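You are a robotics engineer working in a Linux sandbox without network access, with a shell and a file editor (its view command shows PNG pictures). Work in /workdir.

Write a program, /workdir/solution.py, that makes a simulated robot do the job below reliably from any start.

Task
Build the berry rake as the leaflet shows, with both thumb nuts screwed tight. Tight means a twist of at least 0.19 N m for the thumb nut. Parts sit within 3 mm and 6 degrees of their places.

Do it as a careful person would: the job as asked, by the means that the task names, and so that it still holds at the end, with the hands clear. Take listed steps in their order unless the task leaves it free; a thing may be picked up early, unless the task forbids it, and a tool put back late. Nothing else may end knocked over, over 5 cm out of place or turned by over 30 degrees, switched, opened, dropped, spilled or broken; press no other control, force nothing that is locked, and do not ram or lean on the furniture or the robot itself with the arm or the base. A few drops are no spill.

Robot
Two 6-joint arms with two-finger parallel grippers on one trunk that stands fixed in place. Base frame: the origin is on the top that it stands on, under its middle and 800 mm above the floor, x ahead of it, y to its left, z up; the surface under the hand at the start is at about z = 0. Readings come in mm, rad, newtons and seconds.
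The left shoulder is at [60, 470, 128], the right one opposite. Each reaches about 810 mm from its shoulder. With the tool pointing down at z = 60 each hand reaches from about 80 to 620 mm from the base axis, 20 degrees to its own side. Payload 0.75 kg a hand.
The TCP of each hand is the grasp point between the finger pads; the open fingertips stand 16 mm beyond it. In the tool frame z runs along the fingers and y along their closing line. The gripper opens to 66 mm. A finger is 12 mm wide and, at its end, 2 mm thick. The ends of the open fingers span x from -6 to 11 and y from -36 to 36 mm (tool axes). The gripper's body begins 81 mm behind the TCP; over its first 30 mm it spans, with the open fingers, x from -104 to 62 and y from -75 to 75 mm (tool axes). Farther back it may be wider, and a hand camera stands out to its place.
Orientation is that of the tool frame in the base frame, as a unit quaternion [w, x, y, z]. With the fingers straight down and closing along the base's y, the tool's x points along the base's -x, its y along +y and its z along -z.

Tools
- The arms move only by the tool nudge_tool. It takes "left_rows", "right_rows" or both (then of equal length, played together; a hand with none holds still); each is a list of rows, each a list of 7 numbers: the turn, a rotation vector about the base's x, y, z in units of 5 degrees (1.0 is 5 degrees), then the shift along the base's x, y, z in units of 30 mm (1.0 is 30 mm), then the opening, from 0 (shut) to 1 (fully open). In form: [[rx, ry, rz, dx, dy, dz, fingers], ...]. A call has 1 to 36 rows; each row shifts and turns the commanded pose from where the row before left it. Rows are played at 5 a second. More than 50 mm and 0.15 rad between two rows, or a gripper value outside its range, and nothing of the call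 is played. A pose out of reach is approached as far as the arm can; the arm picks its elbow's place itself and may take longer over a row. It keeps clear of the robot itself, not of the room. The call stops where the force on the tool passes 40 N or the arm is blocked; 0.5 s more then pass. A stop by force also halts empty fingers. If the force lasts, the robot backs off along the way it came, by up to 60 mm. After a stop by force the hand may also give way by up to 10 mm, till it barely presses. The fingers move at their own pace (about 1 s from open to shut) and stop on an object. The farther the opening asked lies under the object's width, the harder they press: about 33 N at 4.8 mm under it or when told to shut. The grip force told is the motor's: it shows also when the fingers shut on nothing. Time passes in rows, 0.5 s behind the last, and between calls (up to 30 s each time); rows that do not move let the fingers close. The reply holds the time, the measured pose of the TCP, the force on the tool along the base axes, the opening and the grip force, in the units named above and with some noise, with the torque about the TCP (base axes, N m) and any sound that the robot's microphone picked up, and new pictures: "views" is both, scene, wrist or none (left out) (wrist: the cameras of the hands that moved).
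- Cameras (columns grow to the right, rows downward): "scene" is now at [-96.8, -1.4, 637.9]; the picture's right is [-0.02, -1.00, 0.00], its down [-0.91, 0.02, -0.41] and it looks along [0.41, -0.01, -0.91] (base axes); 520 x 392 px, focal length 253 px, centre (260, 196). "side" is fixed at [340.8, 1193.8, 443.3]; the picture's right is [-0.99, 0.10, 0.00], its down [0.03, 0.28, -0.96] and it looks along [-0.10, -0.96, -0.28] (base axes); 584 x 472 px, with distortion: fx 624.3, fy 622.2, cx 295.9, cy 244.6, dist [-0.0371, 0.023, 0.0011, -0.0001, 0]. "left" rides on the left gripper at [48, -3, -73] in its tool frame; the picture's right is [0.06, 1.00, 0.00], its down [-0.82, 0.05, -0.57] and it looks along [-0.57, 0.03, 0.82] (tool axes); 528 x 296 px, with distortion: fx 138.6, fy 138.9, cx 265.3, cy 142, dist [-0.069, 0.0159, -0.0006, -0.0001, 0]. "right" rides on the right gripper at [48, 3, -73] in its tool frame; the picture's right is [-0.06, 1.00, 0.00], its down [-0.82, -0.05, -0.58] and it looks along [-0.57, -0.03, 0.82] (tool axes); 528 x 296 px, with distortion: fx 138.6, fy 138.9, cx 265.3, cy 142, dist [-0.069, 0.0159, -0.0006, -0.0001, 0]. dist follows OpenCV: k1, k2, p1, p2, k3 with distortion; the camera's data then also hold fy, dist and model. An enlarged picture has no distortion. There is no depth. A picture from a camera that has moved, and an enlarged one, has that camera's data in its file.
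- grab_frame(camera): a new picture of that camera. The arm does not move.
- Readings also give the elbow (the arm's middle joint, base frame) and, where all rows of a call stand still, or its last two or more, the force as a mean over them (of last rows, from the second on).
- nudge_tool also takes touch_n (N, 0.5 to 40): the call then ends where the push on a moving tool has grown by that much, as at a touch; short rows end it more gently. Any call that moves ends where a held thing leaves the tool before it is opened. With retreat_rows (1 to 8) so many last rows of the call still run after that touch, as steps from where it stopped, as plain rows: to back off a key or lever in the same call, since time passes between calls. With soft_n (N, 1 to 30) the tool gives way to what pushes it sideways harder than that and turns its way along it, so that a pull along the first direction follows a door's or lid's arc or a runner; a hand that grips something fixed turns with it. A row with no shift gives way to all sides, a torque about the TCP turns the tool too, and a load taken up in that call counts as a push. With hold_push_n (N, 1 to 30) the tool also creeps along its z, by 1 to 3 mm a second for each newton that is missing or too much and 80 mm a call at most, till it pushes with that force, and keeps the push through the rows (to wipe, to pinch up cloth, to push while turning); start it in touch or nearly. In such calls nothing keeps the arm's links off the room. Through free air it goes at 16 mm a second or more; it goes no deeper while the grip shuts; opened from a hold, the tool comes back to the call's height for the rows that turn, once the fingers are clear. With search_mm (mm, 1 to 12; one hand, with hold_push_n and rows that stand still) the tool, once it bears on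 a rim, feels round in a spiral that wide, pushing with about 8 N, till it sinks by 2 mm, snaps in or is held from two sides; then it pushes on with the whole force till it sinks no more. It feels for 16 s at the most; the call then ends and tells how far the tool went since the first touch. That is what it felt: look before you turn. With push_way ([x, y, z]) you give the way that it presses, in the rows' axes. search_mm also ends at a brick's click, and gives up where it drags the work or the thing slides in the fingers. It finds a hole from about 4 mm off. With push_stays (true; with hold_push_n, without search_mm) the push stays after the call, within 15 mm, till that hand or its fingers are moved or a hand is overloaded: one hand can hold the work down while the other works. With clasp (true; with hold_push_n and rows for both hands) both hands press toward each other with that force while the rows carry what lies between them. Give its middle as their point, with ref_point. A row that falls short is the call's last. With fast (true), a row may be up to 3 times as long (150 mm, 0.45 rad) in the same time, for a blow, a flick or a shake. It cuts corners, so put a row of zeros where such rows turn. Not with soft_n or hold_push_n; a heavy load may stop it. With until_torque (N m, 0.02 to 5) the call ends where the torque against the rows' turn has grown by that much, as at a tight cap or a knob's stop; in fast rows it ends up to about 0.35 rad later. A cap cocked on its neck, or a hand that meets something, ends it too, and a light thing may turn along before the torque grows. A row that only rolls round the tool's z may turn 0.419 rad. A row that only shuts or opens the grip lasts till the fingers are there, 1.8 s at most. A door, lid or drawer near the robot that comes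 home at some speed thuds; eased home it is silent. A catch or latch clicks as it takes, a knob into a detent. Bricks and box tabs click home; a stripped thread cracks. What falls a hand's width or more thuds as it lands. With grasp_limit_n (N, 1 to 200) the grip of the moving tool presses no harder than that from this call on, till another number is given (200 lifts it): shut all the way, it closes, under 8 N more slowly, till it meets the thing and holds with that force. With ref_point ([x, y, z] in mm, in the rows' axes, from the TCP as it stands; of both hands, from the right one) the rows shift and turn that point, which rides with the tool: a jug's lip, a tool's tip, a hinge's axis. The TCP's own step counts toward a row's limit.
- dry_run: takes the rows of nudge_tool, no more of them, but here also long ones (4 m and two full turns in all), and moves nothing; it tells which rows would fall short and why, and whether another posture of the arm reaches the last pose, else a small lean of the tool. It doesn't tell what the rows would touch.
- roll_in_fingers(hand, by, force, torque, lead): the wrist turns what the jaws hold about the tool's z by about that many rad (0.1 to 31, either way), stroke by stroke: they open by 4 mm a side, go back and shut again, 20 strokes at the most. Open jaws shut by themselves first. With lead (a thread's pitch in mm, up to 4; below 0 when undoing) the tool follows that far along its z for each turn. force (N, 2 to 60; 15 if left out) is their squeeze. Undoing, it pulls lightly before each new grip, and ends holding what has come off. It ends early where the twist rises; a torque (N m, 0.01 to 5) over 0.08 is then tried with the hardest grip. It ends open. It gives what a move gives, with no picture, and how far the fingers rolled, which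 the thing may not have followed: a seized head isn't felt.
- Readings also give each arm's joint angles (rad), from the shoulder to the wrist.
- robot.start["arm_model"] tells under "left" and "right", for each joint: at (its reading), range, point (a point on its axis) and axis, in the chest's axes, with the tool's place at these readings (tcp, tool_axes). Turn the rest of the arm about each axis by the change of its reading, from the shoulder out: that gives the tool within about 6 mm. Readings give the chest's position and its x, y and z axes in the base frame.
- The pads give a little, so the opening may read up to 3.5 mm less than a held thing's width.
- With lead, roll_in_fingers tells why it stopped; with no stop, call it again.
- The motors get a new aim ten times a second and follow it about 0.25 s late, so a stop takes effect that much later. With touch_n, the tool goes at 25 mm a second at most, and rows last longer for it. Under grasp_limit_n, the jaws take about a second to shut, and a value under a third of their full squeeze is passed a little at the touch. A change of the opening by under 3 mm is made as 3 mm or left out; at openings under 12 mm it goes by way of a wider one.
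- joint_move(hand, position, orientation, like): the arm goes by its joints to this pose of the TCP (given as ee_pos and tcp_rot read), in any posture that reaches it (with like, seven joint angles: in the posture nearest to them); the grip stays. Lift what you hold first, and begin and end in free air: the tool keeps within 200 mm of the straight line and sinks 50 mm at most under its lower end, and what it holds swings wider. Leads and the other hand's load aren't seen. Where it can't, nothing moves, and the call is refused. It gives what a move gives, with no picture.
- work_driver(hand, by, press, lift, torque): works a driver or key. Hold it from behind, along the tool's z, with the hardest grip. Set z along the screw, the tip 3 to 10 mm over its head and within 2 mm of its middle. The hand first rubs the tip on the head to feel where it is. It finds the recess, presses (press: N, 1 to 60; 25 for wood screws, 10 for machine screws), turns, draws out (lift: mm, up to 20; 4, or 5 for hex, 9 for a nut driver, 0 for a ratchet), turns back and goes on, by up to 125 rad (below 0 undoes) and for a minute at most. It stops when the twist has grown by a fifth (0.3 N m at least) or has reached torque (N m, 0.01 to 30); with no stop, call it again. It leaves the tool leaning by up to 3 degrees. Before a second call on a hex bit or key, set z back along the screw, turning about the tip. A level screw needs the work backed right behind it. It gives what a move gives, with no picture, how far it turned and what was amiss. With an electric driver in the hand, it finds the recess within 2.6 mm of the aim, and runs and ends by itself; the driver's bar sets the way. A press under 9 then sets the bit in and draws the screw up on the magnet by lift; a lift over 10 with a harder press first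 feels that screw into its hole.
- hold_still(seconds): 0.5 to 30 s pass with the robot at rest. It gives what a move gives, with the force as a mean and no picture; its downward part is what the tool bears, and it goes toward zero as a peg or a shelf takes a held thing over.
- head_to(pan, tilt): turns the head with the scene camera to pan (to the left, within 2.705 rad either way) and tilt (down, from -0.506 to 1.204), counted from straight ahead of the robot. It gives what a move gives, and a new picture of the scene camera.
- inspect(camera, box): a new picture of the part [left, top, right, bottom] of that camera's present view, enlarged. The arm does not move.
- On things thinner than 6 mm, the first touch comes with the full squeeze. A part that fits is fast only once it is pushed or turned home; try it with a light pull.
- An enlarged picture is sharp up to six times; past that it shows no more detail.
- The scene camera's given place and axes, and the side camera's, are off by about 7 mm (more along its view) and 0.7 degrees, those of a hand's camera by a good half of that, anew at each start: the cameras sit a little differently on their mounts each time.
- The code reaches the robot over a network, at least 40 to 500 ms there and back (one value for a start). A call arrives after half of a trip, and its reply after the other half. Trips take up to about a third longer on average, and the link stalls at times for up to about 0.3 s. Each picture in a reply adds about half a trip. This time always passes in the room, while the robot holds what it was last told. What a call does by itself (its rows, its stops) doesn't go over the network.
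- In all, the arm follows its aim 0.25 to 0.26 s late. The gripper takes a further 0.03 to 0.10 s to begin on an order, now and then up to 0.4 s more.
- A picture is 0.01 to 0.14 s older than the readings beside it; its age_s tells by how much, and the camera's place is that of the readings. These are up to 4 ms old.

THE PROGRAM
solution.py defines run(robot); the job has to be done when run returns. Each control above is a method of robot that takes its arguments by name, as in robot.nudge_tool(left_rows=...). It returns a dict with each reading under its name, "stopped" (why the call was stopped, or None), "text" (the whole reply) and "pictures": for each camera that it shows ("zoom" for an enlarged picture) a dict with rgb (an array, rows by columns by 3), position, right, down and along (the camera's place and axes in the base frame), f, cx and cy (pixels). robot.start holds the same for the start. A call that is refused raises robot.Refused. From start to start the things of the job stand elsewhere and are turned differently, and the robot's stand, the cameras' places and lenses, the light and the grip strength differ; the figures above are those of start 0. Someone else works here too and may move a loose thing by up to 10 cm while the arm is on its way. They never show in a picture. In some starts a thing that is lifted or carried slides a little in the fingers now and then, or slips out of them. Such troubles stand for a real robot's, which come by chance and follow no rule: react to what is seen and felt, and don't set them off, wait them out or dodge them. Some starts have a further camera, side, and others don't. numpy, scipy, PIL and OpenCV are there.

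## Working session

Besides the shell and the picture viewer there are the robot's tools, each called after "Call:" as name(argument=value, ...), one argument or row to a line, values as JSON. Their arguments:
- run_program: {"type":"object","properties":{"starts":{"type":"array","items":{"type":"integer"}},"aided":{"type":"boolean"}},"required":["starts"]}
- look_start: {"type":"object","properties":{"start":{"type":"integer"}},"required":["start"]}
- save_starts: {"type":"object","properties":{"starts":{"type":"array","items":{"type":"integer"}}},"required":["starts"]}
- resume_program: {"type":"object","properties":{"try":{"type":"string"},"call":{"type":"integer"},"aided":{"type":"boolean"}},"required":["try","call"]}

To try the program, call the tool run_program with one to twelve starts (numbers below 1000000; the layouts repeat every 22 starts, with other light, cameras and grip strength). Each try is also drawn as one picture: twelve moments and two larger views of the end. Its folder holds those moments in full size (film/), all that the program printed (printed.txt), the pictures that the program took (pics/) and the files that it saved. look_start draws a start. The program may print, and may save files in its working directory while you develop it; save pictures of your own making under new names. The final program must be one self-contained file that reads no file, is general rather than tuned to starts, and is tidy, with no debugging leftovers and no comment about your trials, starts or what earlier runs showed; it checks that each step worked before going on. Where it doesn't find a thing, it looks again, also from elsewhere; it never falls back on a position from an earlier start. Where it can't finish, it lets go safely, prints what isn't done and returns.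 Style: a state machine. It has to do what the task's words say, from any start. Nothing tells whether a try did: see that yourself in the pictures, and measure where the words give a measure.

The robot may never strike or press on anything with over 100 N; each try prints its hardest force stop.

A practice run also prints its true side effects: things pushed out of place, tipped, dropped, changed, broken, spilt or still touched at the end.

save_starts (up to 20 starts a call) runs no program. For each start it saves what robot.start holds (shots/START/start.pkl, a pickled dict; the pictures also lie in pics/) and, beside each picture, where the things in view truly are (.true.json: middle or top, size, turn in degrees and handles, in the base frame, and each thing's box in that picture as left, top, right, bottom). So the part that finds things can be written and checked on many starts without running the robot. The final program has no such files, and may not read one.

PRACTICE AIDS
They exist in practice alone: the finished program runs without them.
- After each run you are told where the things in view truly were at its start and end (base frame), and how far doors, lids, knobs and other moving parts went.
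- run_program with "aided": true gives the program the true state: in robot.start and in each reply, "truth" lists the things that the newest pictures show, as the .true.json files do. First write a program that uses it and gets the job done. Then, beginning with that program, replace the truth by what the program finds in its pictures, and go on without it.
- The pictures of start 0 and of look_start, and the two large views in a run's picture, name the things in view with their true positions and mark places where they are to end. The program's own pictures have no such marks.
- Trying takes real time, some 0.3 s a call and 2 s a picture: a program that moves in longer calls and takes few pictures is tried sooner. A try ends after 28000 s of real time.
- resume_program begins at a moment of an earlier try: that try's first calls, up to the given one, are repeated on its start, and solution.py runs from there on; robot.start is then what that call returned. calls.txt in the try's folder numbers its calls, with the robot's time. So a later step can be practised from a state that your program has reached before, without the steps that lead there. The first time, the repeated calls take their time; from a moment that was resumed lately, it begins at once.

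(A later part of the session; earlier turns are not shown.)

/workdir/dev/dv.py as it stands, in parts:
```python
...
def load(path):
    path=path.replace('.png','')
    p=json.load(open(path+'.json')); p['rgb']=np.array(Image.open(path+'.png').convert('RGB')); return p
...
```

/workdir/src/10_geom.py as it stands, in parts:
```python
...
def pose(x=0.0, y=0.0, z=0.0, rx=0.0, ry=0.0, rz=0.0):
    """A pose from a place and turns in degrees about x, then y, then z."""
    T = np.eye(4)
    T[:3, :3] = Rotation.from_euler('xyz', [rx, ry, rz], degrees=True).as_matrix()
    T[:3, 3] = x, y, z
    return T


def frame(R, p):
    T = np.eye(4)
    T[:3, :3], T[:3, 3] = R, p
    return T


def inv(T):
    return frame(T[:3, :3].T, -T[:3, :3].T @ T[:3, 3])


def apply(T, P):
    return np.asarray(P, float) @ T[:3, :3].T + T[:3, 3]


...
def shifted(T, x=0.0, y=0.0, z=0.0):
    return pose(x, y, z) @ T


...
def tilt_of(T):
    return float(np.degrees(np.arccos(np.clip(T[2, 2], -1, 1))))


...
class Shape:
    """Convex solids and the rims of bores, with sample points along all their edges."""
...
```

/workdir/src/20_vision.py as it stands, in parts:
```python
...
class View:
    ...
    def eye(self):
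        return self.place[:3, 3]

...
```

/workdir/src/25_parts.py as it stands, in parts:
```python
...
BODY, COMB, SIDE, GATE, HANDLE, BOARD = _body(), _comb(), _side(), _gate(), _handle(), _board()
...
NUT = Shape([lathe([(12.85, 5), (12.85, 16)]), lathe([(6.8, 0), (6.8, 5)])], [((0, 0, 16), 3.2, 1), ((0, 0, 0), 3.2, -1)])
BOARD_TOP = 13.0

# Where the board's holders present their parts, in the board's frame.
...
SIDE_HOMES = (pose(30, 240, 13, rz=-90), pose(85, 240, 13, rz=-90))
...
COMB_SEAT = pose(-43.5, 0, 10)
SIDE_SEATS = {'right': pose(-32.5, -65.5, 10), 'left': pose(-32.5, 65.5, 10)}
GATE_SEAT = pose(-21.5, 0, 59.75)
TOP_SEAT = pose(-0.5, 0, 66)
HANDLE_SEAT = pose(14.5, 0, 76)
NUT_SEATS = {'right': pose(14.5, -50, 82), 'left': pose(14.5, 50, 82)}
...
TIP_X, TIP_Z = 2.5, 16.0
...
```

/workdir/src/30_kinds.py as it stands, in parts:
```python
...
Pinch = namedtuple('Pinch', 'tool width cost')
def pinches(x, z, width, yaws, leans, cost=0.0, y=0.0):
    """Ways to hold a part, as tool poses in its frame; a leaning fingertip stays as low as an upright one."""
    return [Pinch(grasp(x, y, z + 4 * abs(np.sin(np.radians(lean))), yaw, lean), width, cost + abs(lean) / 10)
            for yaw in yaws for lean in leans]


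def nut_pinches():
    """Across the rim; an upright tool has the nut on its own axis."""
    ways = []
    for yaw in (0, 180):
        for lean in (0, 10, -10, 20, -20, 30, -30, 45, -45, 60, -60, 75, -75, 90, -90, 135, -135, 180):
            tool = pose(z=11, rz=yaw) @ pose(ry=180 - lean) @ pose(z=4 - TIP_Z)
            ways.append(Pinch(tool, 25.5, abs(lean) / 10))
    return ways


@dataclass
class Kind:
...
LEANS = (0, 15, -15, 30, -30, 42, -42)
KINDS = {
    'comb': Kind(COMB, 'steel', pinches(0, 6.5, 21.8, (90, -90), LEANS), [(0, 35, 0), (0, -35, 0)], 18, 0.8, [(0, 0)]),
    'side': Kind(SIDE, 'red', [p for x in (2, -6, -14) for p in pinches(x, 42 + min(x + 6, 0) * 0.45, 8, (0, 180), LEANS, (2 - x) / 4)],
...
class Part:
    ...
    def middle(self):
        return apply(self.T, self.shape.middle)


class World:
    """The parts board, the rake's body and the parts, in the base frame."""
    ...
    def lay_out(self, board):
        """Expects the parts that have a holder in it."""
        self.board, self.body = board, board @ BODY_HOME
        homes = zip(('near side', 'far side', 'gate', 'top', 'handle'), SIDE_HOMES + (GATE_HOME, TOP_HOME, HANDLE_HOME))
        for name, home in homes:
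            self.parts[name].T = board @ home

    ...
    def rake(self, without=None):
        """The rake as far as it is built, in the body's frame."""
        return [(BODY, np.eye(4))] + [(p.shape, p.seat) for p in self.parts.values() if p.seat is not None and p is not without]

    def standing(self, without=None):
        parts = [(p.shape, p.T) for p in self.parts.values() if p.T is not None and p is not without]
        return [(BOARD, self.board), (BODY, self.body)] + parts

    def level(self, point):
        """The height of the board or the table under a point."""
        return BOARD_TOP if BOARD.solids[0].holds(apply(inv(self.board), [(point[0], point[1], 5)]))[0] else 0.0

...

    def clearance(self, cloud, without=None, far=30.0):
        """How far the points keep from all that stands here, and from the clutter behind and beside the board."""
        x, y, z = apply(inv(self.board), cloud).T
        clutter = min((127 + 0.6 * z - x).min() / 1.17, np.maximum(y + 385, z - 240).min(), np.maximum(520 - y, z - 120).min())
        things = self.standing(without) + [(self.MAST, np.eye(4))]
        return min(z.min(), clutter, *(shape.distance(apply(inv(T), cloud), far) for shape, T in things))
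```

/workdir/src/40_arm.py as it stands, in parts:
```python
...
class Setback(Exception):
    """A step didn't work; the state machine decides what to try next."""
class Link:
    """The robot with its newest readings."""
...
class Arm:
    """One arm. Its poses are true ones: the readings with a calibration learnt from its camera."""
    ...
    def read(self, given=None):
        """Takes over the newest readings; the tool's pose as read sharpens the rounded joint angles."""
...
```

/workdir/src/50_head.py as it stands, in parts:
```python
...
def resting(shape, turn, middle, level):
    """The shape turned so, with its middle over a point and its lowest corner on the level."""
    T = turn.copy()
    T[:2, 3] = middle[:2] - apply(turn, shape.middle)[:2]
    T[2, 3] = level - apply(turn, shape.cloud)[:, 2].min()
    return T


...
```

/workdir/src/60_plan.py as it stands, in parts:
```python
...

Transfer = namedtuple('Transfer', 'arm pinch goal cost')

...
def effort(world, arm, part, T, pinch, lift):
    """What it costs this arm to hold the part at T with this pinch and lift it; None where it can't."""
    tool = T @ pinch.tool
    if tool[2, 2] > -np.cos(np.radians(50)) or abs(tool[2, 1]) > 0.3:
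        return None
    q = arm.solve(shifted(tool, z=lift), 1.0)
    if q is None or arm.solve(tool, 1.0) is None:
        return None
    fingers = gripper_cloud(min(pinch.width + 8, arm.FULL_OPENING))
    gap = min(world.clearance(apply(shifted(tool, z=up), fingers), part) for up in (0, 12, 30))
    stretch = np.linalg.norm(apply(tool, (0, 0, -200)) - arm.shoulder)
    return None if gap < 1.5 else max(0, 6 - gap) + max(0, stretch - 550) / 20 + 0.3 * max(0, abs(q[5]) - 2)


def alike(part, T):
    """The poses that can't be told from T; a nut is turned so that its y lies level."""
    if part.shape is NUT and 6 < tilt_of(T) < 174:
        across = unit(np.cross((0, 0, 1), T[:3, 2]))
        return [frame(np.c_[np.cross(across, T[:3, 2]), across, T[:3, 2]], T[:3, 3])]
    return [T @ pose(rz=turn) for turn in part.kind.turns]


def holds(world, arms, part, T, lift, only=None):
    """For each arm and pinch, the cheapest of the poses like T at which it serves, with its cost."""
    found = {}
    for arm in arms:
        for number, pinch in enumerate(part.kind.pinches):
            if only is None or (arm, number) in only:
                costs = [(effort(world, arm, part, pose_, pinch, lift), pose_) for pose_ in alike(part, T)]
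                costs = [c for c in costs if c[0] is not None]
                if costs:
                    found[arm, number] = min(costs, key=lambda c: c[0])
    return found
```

```bash
cd /workdir && python3 - <<'E'
p='src/30_kinds.py'; s=open(p).read()
s=s.replace("""Kind(COMB, 'steel', pinches(0, 6.5, 21.8, (90, -90), LEANS), [(0, 35, 0), (0, -35, 0)], 18, 0.8, [(0, 0)]),""",
"""Kind(COMB, 'steel', [p for y in (0, 14, -14, 24, -24) for p in pinches(0, 7, 21.8, (90, -90), LEANS, abs(y) / 12, y)],
                 [(0, 35, 0), (0, -35, 0)], 18, 0.8, [(0, 0)]),""")
open(p,'w').write(s)
p='src/60_plan.py'; s=open(p).read()
s=s[:s.index('def holds(')]
s=s.replace("Transfer = namedtuple('Transfer', 'arm pinch goal cost')","Transfer = namedtuple('Transfer', 'cost part arm pinch start goal seat')")
s+='''def cheapest(world, arm, part, T, pinch, lift):
    """The least effort over the poses like T, with that pose; None if none serves."""
    costs = [(effort(world, arm, part, like, pinch, lift), like) for like in alike(part, T)]
    return min((c for c in costs if c[0] is not None), key=lambda c: c[0], default=None)


def plan_transfer(world, arms, part, start, goal, seat=None, limit=np.inf):
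    """The best way for one hand to take the part from start to goal, or None; seat is the goal in the body's frame."""
    best = None
    for pinch in sorted(part.kind.pinches, key=lambda p: p.cost):
        if pinch.cost >= limit or (part.shape is NUT and seat is not None and pinch.cost > 0):
            break
        for arm in arms:
            taking = cheapest(world, arm, part, start, pinch, 25)
            giving = taking and cheapest(world, arm, part, goal, pinch, 20 if seat is None else part.kind.entry + 10)
            cost = giving and pinch.cost + taking[0] + giving[0] + (0 if arm.calibrated else 2)
            if giving and cost < limit:
                limit, best = cost, Transfer(cost, part, arm, pinch, taking[1], giving[1], None if seat is None else inv(world.body) @ giving[1])
    return best


def way_stations(world, part, turns):
    """Free places where the part can be set down for another grip, as (pose, seat or None)."""
    if part.shape is SIDE:
        places = [(world.body @ seat, seat) for seat in SIDE_SEATS.values()] + [(world.board @ home, None) for home in SIDE_HOMES]
        others = [p for p in world.parts.values() if p.shape is SIDE and p.T is not None]
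        return [(T, seat) for T, seat in places if all(np.linalg.norm(p.T[:3, 3] - T[:3, 3]) > 20 for p in others)]
    places = []
    for y in sorted(range(-120, 281, 40), key=lambda y: abs(apply(world.board, (-70, y, 0))[1] + 90)):
        for turn in turns:
            T = resting(part.shape, world.board @ turn, apply(world.board, (-62 if part.shape is COMB else -70, y, 0)), BOARD_TOP)
            if world.clearance(apply(shifted(T, z=25), part.shape.cloud), part) > 18:
                places.append((T, None))
    return places[:10]


def plan_step(world, arms, parts, seat):
    """The next transfer toward fitting one of these parts at the seat: straight there, or by a way station."""
    detour, goal = 9.0, world.body @ seat
    plans = [plan_transfer(world, arms, part, part.T, goal, seat) for part in parts]
    best = min(filter(None, plans), key=lambda plan: plan.cost, default=None)
    limit = np.inf if best is None else best.cost - detour
    for part in parts:
        turns = [pose(rz=yaw) for yaw in ((0,) if part.shape is NUT else (0, 90, -90))]
        for station, station_seat in way_stations(world, part, turns) if limit > 0 else ():
            second = plan_transfer(world, arms, part, station, goal, seat, limit)
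            first = second and plan_transfer(world, arms, part, part.T, station, station_seat, limit - second.cost)
            if first:
                limit, best = first.cost + second.cost - 1, first
    for part in parts if best is None else ():
        if part.shape is NUT and tilt_of(part.T) > 100:
            for station, _ in way_stations(world, part, [pose(ry=90, rz=yaw) for yaw in (0, 90, 180, 270)]):
                best = best or plan_transfer(world, arms, part, part.T, station)
    if best is None:
        raise Setback('no grip serves')
    return best
'''
open(p,'w').write(s)
s=open('src/50_head.py').read()
E
cat > dev/t_plan.py <<'E'
exec(open('/workdir/dev/dv.py').read()); exec(open('/workdir/src/60_plan.py').read())
class R: pass
r=R(); r.start=pickle.load(open('/workdir/shots/0/start.pkl','rb'))
link=Link(r); arms=[Arm(link,n) for n in('right','left')]
YB={0:-55,3:-55,4:-55,6:-55,14:-55,15:-55,2:-105,5:-155,7:-155,8:-155,17:-155,18:-155,9:-205,13:-205}
def lean(p): return np.degrees(np.arccos(-p.tool[2,2]))
for s in map(int,sys.argv[1:]):
    yb=YB.get(s,-255); ts={}
    for f in glob.glob(f'/workdir/shots/{s}/pics/*.true.json'):
        j=json.load(open(f)); j=j if isinstance(j,list) else j['things']
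        for t in j:
            if t['name'] in('thumb nut','steel comb'): ts[tuple(t['centre'])]=t
    w=World(); w.lay_out(pose(298,yb)); nuts=[w.parts['first nut'],w.parts['second nut']]; k=0
    for t in ts.values():
        if t['name']=='steel comb':
            T=pose(*t['centre'],rz=t['yaw']+90)@pose(ry=-t.get('tilt',0))@pose(*-COMB.middle); w.parts['comb'].T=T
        else:
            nuts[k].T=pose(*t['centre'],ry=t.get('tilt',0),rz=149 if s==5 else 55 if s==9 else 180)@pose(z=-8); k+=1
    for a in arms: a.calibrated=a.name=='right'
    out=[]; t0=time.time()
    for names,seat in ((['comb'],COMB_SEAT),(['near side','far side'],SIDE_SEATS['right']),(['near side','far side'],SIDE_SEATS['left']),(['gate'],GATE_SEAT),(['top'],TOP_SEAT),(['handle'],HANDLE_SEAT),(['first nut','second nut'],NUT_SEATS['right']),(['first nut','second nut'],NUT_SEATS['left'])):
        for n in range(3):
            parts=[w.parts[x] for x in names if w.parts[x].T is not None and not getattr(w.parts[x],'done',0)]
            if not parts: out.append('?'); break
            try: p=plan_step(w,arms,parts,seat)
            except Setback as e: out.append(names[0]+' FAIL'); break
            p.arm.calibrated=True; p.part.T=p.goal; p.part.seat=p.seat
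            done=p.seat is not None and np.allclose(p.seat[:3,3],seat[:3,3])
            if p.cost>3.5 or not done or p.arm.name=='left': out.append('%s:%s%.1f/L%d%s'%(p.part.name,p.arm.name[0],p.cost,lean(p.pinch),'' if done else '>%d,%d'%tuple(p.goal[:2,3])))
            if done: p.part.done=1; break
    print(s,yb,' '.join(out),'t%.0f'%(time.time()-t0))
E
(python3 dev/t_plan.py 0 1 2 3 4 5 6 7 8 9 &  python3 dev/t_plan.py 10 11 12 13 14 15 16 17 18 19; wait) | sort -n
```

```text
0 -55 comb:l3.5/L15 near side:l0.0/L0>298,10 far side:l0.0/L0 second nut:l1.3/L0>-70,-80 first nut FAIL t42
1 -255 first nut:l2.0/L0>-70,80 t7
2 -105 near side:l3.7/L0>298,-39 far side:l1.7/L0 first nut:l0.0/L0>-70,80 second nut:l0.0/L0>-70,80 t10
3 -55 near side:l2.0/L0>298,10 far side:l0.0/L0 first nut:l1.3/L0>-70,-80 second nut:l1.8/L0 t7
4 -55 near side:l2.0/L0>298,10 far side:l0.0/L0 first nut:l1.3/L0>-70,-80 second nut:l1.8/L0 t8
5 -155 near side:r3.6/L15 far side:l6.9/L29 first nut FAIL t4
6 -55 comb:l3.5/L15 near side:l0.0/L0>298,10 far side:l0.0/L0 first nut:l1.3/L0>-70,-80 second nut:l1.8/L0 t7
7 -155 near side:r3.6/L15 far side:l6.9/L29 second nut:l0.0/L0>-70,80 t4
8 -155 near side:r3.6/L15 far side:l6.9/L29 first nut:l0.0/L0>-70,80 second nut:l0.0/L0>-70,80 t8
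9 -205 second nut:l2.0/L0>-70,80 first nut FAIL t9
10 -255 second nut:r2.1/L20>-70,-80 first nut:l2.0/L0>-70,80 t16
11 -255 first nut FAIL t8
12 -255 first nut:l2.0/L0>-70,80 t6
13 -205 second nut:l2.0/L0>-70,80 t6
14 -55 near side:l2.0/L0>298,10 far side:l0.0/L0 first nut:l1.3/L0>-70,-80 second nut:l1.8/L0 t7
15 -55 near side:l2.0/L0>298,10 far side:l0.0/L0 first nut:l1.3/L0>-70,-80 second nut:l1.8/L0 t8
16 -255  t1
17 -155 comb:r5.6/L42 near side:r3.6/L15 far side:l6.9/L29 second nut:l0.0/L0>-70,80 t5
18 -155 near side:r3.6/L15 far side:l6.9/L29 first nut:l0.0/L0>-70,80 second nut:l0.0/L0>-70,80 t9
19 -255 first nut:l2.0/L0>-70,80 t6
```

```bash
cd /workdir && python3 - <<'E'
p='src/50_head.py'; s=open(p).read()
s=s.replace('''    T = turn.copy()
    T[:2, 3] = middle[:2] - apply(turn, shape.middle)[:2]
    T[2, 3] = level - apply(turn, shape.cloud)[:, 2].min()
    return T
''','''    x, y, _ = middle - apply(turn, shape.middle)
    return shifted(turn, x, y, level - apply(turn, shape.cloud)[:, 2].min())
''')
open(p,'w').write(s)
p='src/30_kinds.py'; s=open(p).read()
a=s.index('def nut_pinches'); b=s.index('@dataclass')
s=s[:a]+'''def nut_pinches():
    """Across the rim, deep or shallow; an upright tool has the nut on its own axis."""
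    return [Pinch(pose(z=z, rz=yaw) @ pose(ry=180 - lean) @ pose(z=depth - TIP_Z), 25.5, cost + abs(lean) / 10)
            for z, depth, cost in ((11, 3, 0), (13, 2, 3)) for yaw in (0, 180)
            for lean in (0, 15, -15, 30, -30, 45, -45, 60, -60, 90, -90, 135, -135, 180)]


'''+s[b:]
open(p,'w').write(s)
p='src/60_plan.py'; s=open(p).read()
s=s.replace("abs(tool[2, 1]) > 0.3:","abs(tool[2, 1]) > 0.4:")
s=s.replace('''    return None if gap < 1.5 else max(0, 6 - gap) + max(0, stretch - 550) / 20 + 0.3 * max(0, abs(q[5]) - 2)''',
'''    strain = max(0, stretch - 550) / 20 + 0.3 * max(0, abs(q[5]) - 2) + 4 * abs(tool[2, 1])
    return None if gap < 1.5 else max(0, 6 - gap) + strain''')
s=s.replace('''        return [frame(np.c_[np.cross(across, T[:3, 2]), across, T[:3, 2]], T[:3, 3])]''','''        level = frame(np.c_[np.cross(across, T[:3, 2]), across, T[:3, 2]], T[:3, 3])
        return [level @ pose(rz=turn) for turn in (0, 15, -15, 30, -30)]''')
s=s.replace("a nut is turned so that its y lies level.","a tilted nut is turned so that its y lies about level.")
a=s.index('def cheapest'); b=s.index('def way_stations')
s=s[:a]+'''class Planner:
    """Chooses hand and pinch for the parts as they lie now."""
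    DETOUR = 9.0

    def __init__(self, world, arms):
        self.world, self.arms, self.known = world, arms, {}

    def cheapest(self, arm, part, T, pinch, lift):
        """The least effort over the poses like T, with that pose; None if none serves."""
        key = (arm, part, T.tobytes(), id(pinch), lift)
        if key not in self.known:
            costs = [(effort(self.world, arm, part, like, pinch, lift), like) for like in alike(part, T)]
            self.known[key] = min((c for c in costs if c[0] is not None), key=lambda c: c[0], default=None)
        return self.known[key]

    def transfer(self, part, start, goal, seat=None, limit=np.inf):
        """The best way for one hand to take the part from start to goal, or None; seat tells that the goal is in the rake."""
        best = None
        for pinch in sorted(part.kind.pinches, key=lambda p: p.cost):
            if pinch.cost >= limit or (part.shape is NUT and seat is not None and pinch.cost > 0):
                break
            for arm in self.arms:
                taking = self.cheapest(arm, part, start, pinch, 25)
                giving = taking and self.cheapest(arm, part, goal, pinch, 20 if seat is None else part.kind.entry + 10)
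                cost = giving and pinch.cost + taking[0] + giving[0] + (0 if arm.calibrated else 2)
                if giving and cost < limit:
                    in_rake = None if seat is None else inv(self.world.body) @ giving[1]
                    limit, best = cost, Transfer(cost, part, arm, pinch, taking[1], giving[1], in_rake)
        return best

    def stations(self, part, turns):
        """Free places where the part can be set down for another grip, as (pose, seat or None)."""
        world = self.world
        if part.shape is SIDE:
            places = [(world.body @ seat, seat) for seat in SIDE_SEATS.values()]
            sides = [p for p in world.parts.values() if p.shape is SIDE and p.T is not None]
            return [(T, seat) for T, seat in places if all(np.linalg.norm(p.T[:3, 3] - T[:3, 3]) > 20 for p in sides)]
        spots = [apply(world.board, (x, y, 0)) for x in (-65, 0) for y in range(-280, 321, 40)]
        places = []
        for spot in sorted(spots, key=lambda spot: np.hypot(spot[0] - 200, spot[1] + 40)):
            for turn in turns:
                T = resting(part.shape, world.board @ turn, spot, BOARD_TOP)
                cloud = apply(T, part.shape.cloud)
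                on_board = all(world.level(corner) for corner in apply(T, part.shape.corners))
                if on_board and world.clearance(cloud, part, floor=False) > 20:
                    places.append((T, None))
        return places[:8]

    def step(self, parts, seat):
        """The next transfer toward fitting one of these parts at the seat: straight there, or by a station."""
        goal = self.world.body @ seat
        plans = [self.transfer(part, part.T, goal, seat) for part in parts]
        best = min(filter(None, plans), key=lambda plan: plan.cost, default=None)
        limit = np.inf if best is None else best.cost - self.DETOUR
        for part in parts:
            turns = [pose(rz=yaw) for yaw in ((0,) if part.shape is NUT else (0, 90, -90))]
            for station, in_rake in self.stations(part, turns) if limit > 0 else ():
                second = self.transfer(part, station, goal, seat, limit)
                first = second and self.transfer(part, part.T, station, in_rake, limit - second.cost)
                if first:
                    limit, best = first.cost + second.cost - 1, first
        for part in parts:
            if best is None and part.shape is NUT:
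                for station, _ in self.stations(part, [pose(ry=90, rz=yaw) for yaw in (0, 90, 180, 270)]):
                    best = best or self.transfer(part, part.T, station)
        if best is None:
            raise Setback('no grip serves')
        return best
'''
open(p,'w').write(s)
p='src/30_kinds.py'; s=open(p).read()
s=s.replace("def clearance(self, cloud, without=None, far=30.0):","def clearance(self, cloud, without=None, far=30.0, floor=True):")
s=s.replace('''        things = self.standing(without) + [(self.MAST, np.eye(4))]
        return min(z.min(), clutter,''','''        things = self.standing(without) + [(self.MAST, np.eye(4))]
        if not floor:
            things[0] = (HOLDERS, self.board)
        return min(z.min() if floor else far, clutter,''')
open(p,'w').write(s)
p='src/25_parts.py'; s=open(p).read()
s=s.replace("BOARD_TOP = 13.0\n","HOLDERS = Shape(BOARD.solids[1:])\nBOARD_TOP = 13.0\n")
open(p,'w').write(s)
E
sed -i 's/p=plan_step(w,arms,parts,seat)/p=Planner(w,arms).step(parts,seat)/' dev/t_plan.py
(python3 dev/t_plan.py 0 1 2 3 5 6 7 8 9 &  python3 dev/t_plan.py 10 11 12 13 14 16 17 18 19; wait) | sort -n
```

```text
0 -55 comb:l3.5/L15 near side:l0.0/L0>298,10 far side:l0.0/L0 second nut:l0.0/L0>233,65 first nut FAIL t16
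1 -255 first nut:l2.7/L0>233,-55 t6
2 -105 near side:l3.7/L0>298,-39 far side:l1.7/L0 first nut:l0.0/L0>233,15 second nut:l0.0/L0>233,15 t4
3 -55 near side:l2.0/L0>298,10 far side:l0.0/L0 first nut:l0.0/L0>233,65 second nut:l1.8/L0 t6
5 -155 near side:r3.6/L15 far side:l6.9/L29 first nut:l3.5/L0>233,-35 t6
6 -55 comb:l4.3/L15 near side:l0.0/L0>298,10 far side:l0.0/L0 first nut:l0.0/L0>233,65 second nut:l1.8/L0 t6
7 -155 near side:r3.6/L15 far side:l6.9/L29 second nut:l0.0/L0>233,-35 t3
8 -155 near side:r3.6/L15 far side:l6.9/L29 first nut:l0.0/L0>233,-35 second nut:l0.0/L0>233,-35 t3
9 -205 second nut:l2.2/L0>233,-45 first nut:l17.0/L89>225,-45 first nut:r5.2/L45>233,-45 t10
10 -255 second nut:r1.5/L15>233,-55 first nut:l2.7/L0>233,-55 t10
11 -255 first nut FAIL t5
12 -255 first nut:l2.7/L0>233,-55 t6
13 -205 second nut:l2.2/L0>233,-45 t4
14 -55 near side:l2.0/L0>298,10 far side:l0.0/L0 first nut:l0.0/L0>233,65 second nut:l1.8/L0 t6
16 -255  t1
17 -155 comb:r6.5/L42 near side:r3.6/L15 far side:l6.9/L29 second nut:l0.0/L0>233,-35 t3
18 -155 near side:r3.6/L15 far side:l6.9/L29 first nut:l0.0/L0>233,-35 second nut:l0.0/L0>233,-35 t3
19 -255 first nut:l2.7/L0>233,-55 t4
```

```bash
cd /workdir && python3 - <<'E'
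import json,glob
for s in (0,11,9,17):
    ts={}
    for f in glob.glob(f'/workdir/shots/{s}/pics/*.true.json'):
        j=json.load(open(f)); j=j if isinstance(j,list) else j['things']
        for t in j:
            if t['name'] in('thumb nut','steel comb','potting scoop','ball of twine','rake body'): ts[tuple(t['centre'])]=t
    print(s,[(t['name'],t['centre'],t['yaw'],t.get('tilt')) for t in ts.values()])
E
cat src/60_plan.py | head -60
```

```text
0 [('steel comb', [224.0, 170.0, 20.0], -94.0, 0), ('thumb nut', [233.0, -68.0, 21.0], 179.0, 0), ('thumb nut', [264.0, 350.0, 8.0], -109.0, 0), ('rake body', [330.0, -55.0, 62.0], -90.0, 0)]
11 [('steel comb', [263.0, -105.0, 20.0], -90.0, 0), ('thumb nut', [231.0, -208.0, 21.0], 135.0, 0), ('thumb nut', [144.0, -70.0, 8.0], -13.0, 0), ('ball of twine', [322.0, 341.0, 35.0], -95.0, 0), ('potting scoop', [228.0, 422.0, 21.0], -90.0, 0)]
9 [('steel comb', [263.0, -55.0, 20.0], -90.0, 0), ('thumb nut', [169.0, 51.0, 13.0], -109.0, 90), ('thumb nut', [233.0, 167.0, 8.0], -20.0, 0), ('ball of twine', [322.0, 367.0, 35.0], -90.0, 0), ('potting scoop', [213.0, 382.0, 21.0], -94.0, 0)]
17 [('steel comb', [143.0, 119.0, 18.0], 155.0, 14), ('thumb nut', [252.0, -21.0, 21.0], 108.0, 0), ('thumb nut', [246.0, 241.0, 8.0], -180.0, 0), ('rake body', [330.0, -155.0, 62.0], -90.0, 0), ('ball of twine', [324.0, 426.0, 35.0], -90.0, 0), ('potting scoop', [225.0, 405.0, 21.0], -91.0, 0)]


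# ---------------------------------------------------------------- planning

Transfer = namedtuple('Transfer', 'cost part arm pinch start goal seat')


def within_reach(arm, T):
    """T, drawn toward the shoulder as far as the arm needs; None if that doesn't help."""
    inward = unit(arm.shoulder[:2] - T[:2, 3])
    for distance in (0, 10, 20, 35, 50, 75, 100, 140, 190):
        nearer = shifted(T, *(inward * distance))
        if arm.solve(nearer) is not None:
            return nearer
    return None


def route(world, arm, goal, room=18.0):
    """The lowest way up, across and down to the goal that keeps clear, as three lists of joint angles."""
    def clear(T):
        return world.clearance(arm.cloud(T), arm.held)

    needs = (min(clear(arm.tool) - 2, room), room, min(clear(goal) - 2, room))
    best = (-np.inf, None)
    for extra in (0, 15, 30, 50, 75, 105, 140, 180, 230):
        height = max(arm.tool[2, 3], goal[2, 3]) + extra
        up, over = (within_reach(arm, shifted(T, z=height - T[2, 3])) for T in (arm.tool, goal))
        legs = [None] if up is None or over is None else [arm.line(None, up), arm.line(up, over, 30), arm.line(over, goal)]
        if all(leg is not None for leg in legs):
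            spare = min(clear(arm.true_tool(q)) - need for leg, need in zip(legs, needs) for q in leg)
            best = max(best, (spare, legs), key=lambda b: b[0])
            if spare >= 0:
                break
    if best[0] < -room / 2:
        raise Setback('no clear way')
    return best[1]


def effort(world, arm, part, T, pinch, lift):
    """What it costs this arm to hold the part at T with this pinch and lift it; None where it can't."""
    tool = T @ pinch.tool
    if tool[2, 2] > -np.cos(np.radians(50)) or abs(tool[2, 1]) > 0.4:
        return None
    q = arm.solve(shifted(tool, z=lift), 1.0)
    if q is None or arm.solve(tool, 1.0) is None:
        return None
    fingers = gripper_cloud(min(pinch.width + 8, arm.FULL_OPENING))
    gap = min(world.clearance(apply(shifted(tool, z=up), fingers), part) for up in (0, 12, 30))
    stretch = np.linalg.norm(apply(tool, (0, 0, -200)) - arm.shoulder)
    strain = max(0, stretch - 550) / 20 + 0.3 * max(0, abs(q[5]) - 2) + 4 * abs(tool[2, 1])
    return None if gap < 1.5 else max(0, 6 - gap) + strain


def alike(part, T):
    """The poses that can't be told from T; a tilted nut is turned so that its y lies about level."""
    if part.shape is NUT and 6 < tilt_of(T) < 174:
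        across = unit(np.cross((0, 0, 1), T[:3, 2]))
        level = frame(np.c_[np.cross(across, T[:3, 2]), across, T[:3, 2]], T[:3, 3])
        return [level @ pose(rz=turn) for turn in (0, 15, -15, 30, -30)]
    return [T @ pose(rz=turn) for turn in part.kind.turns]
```

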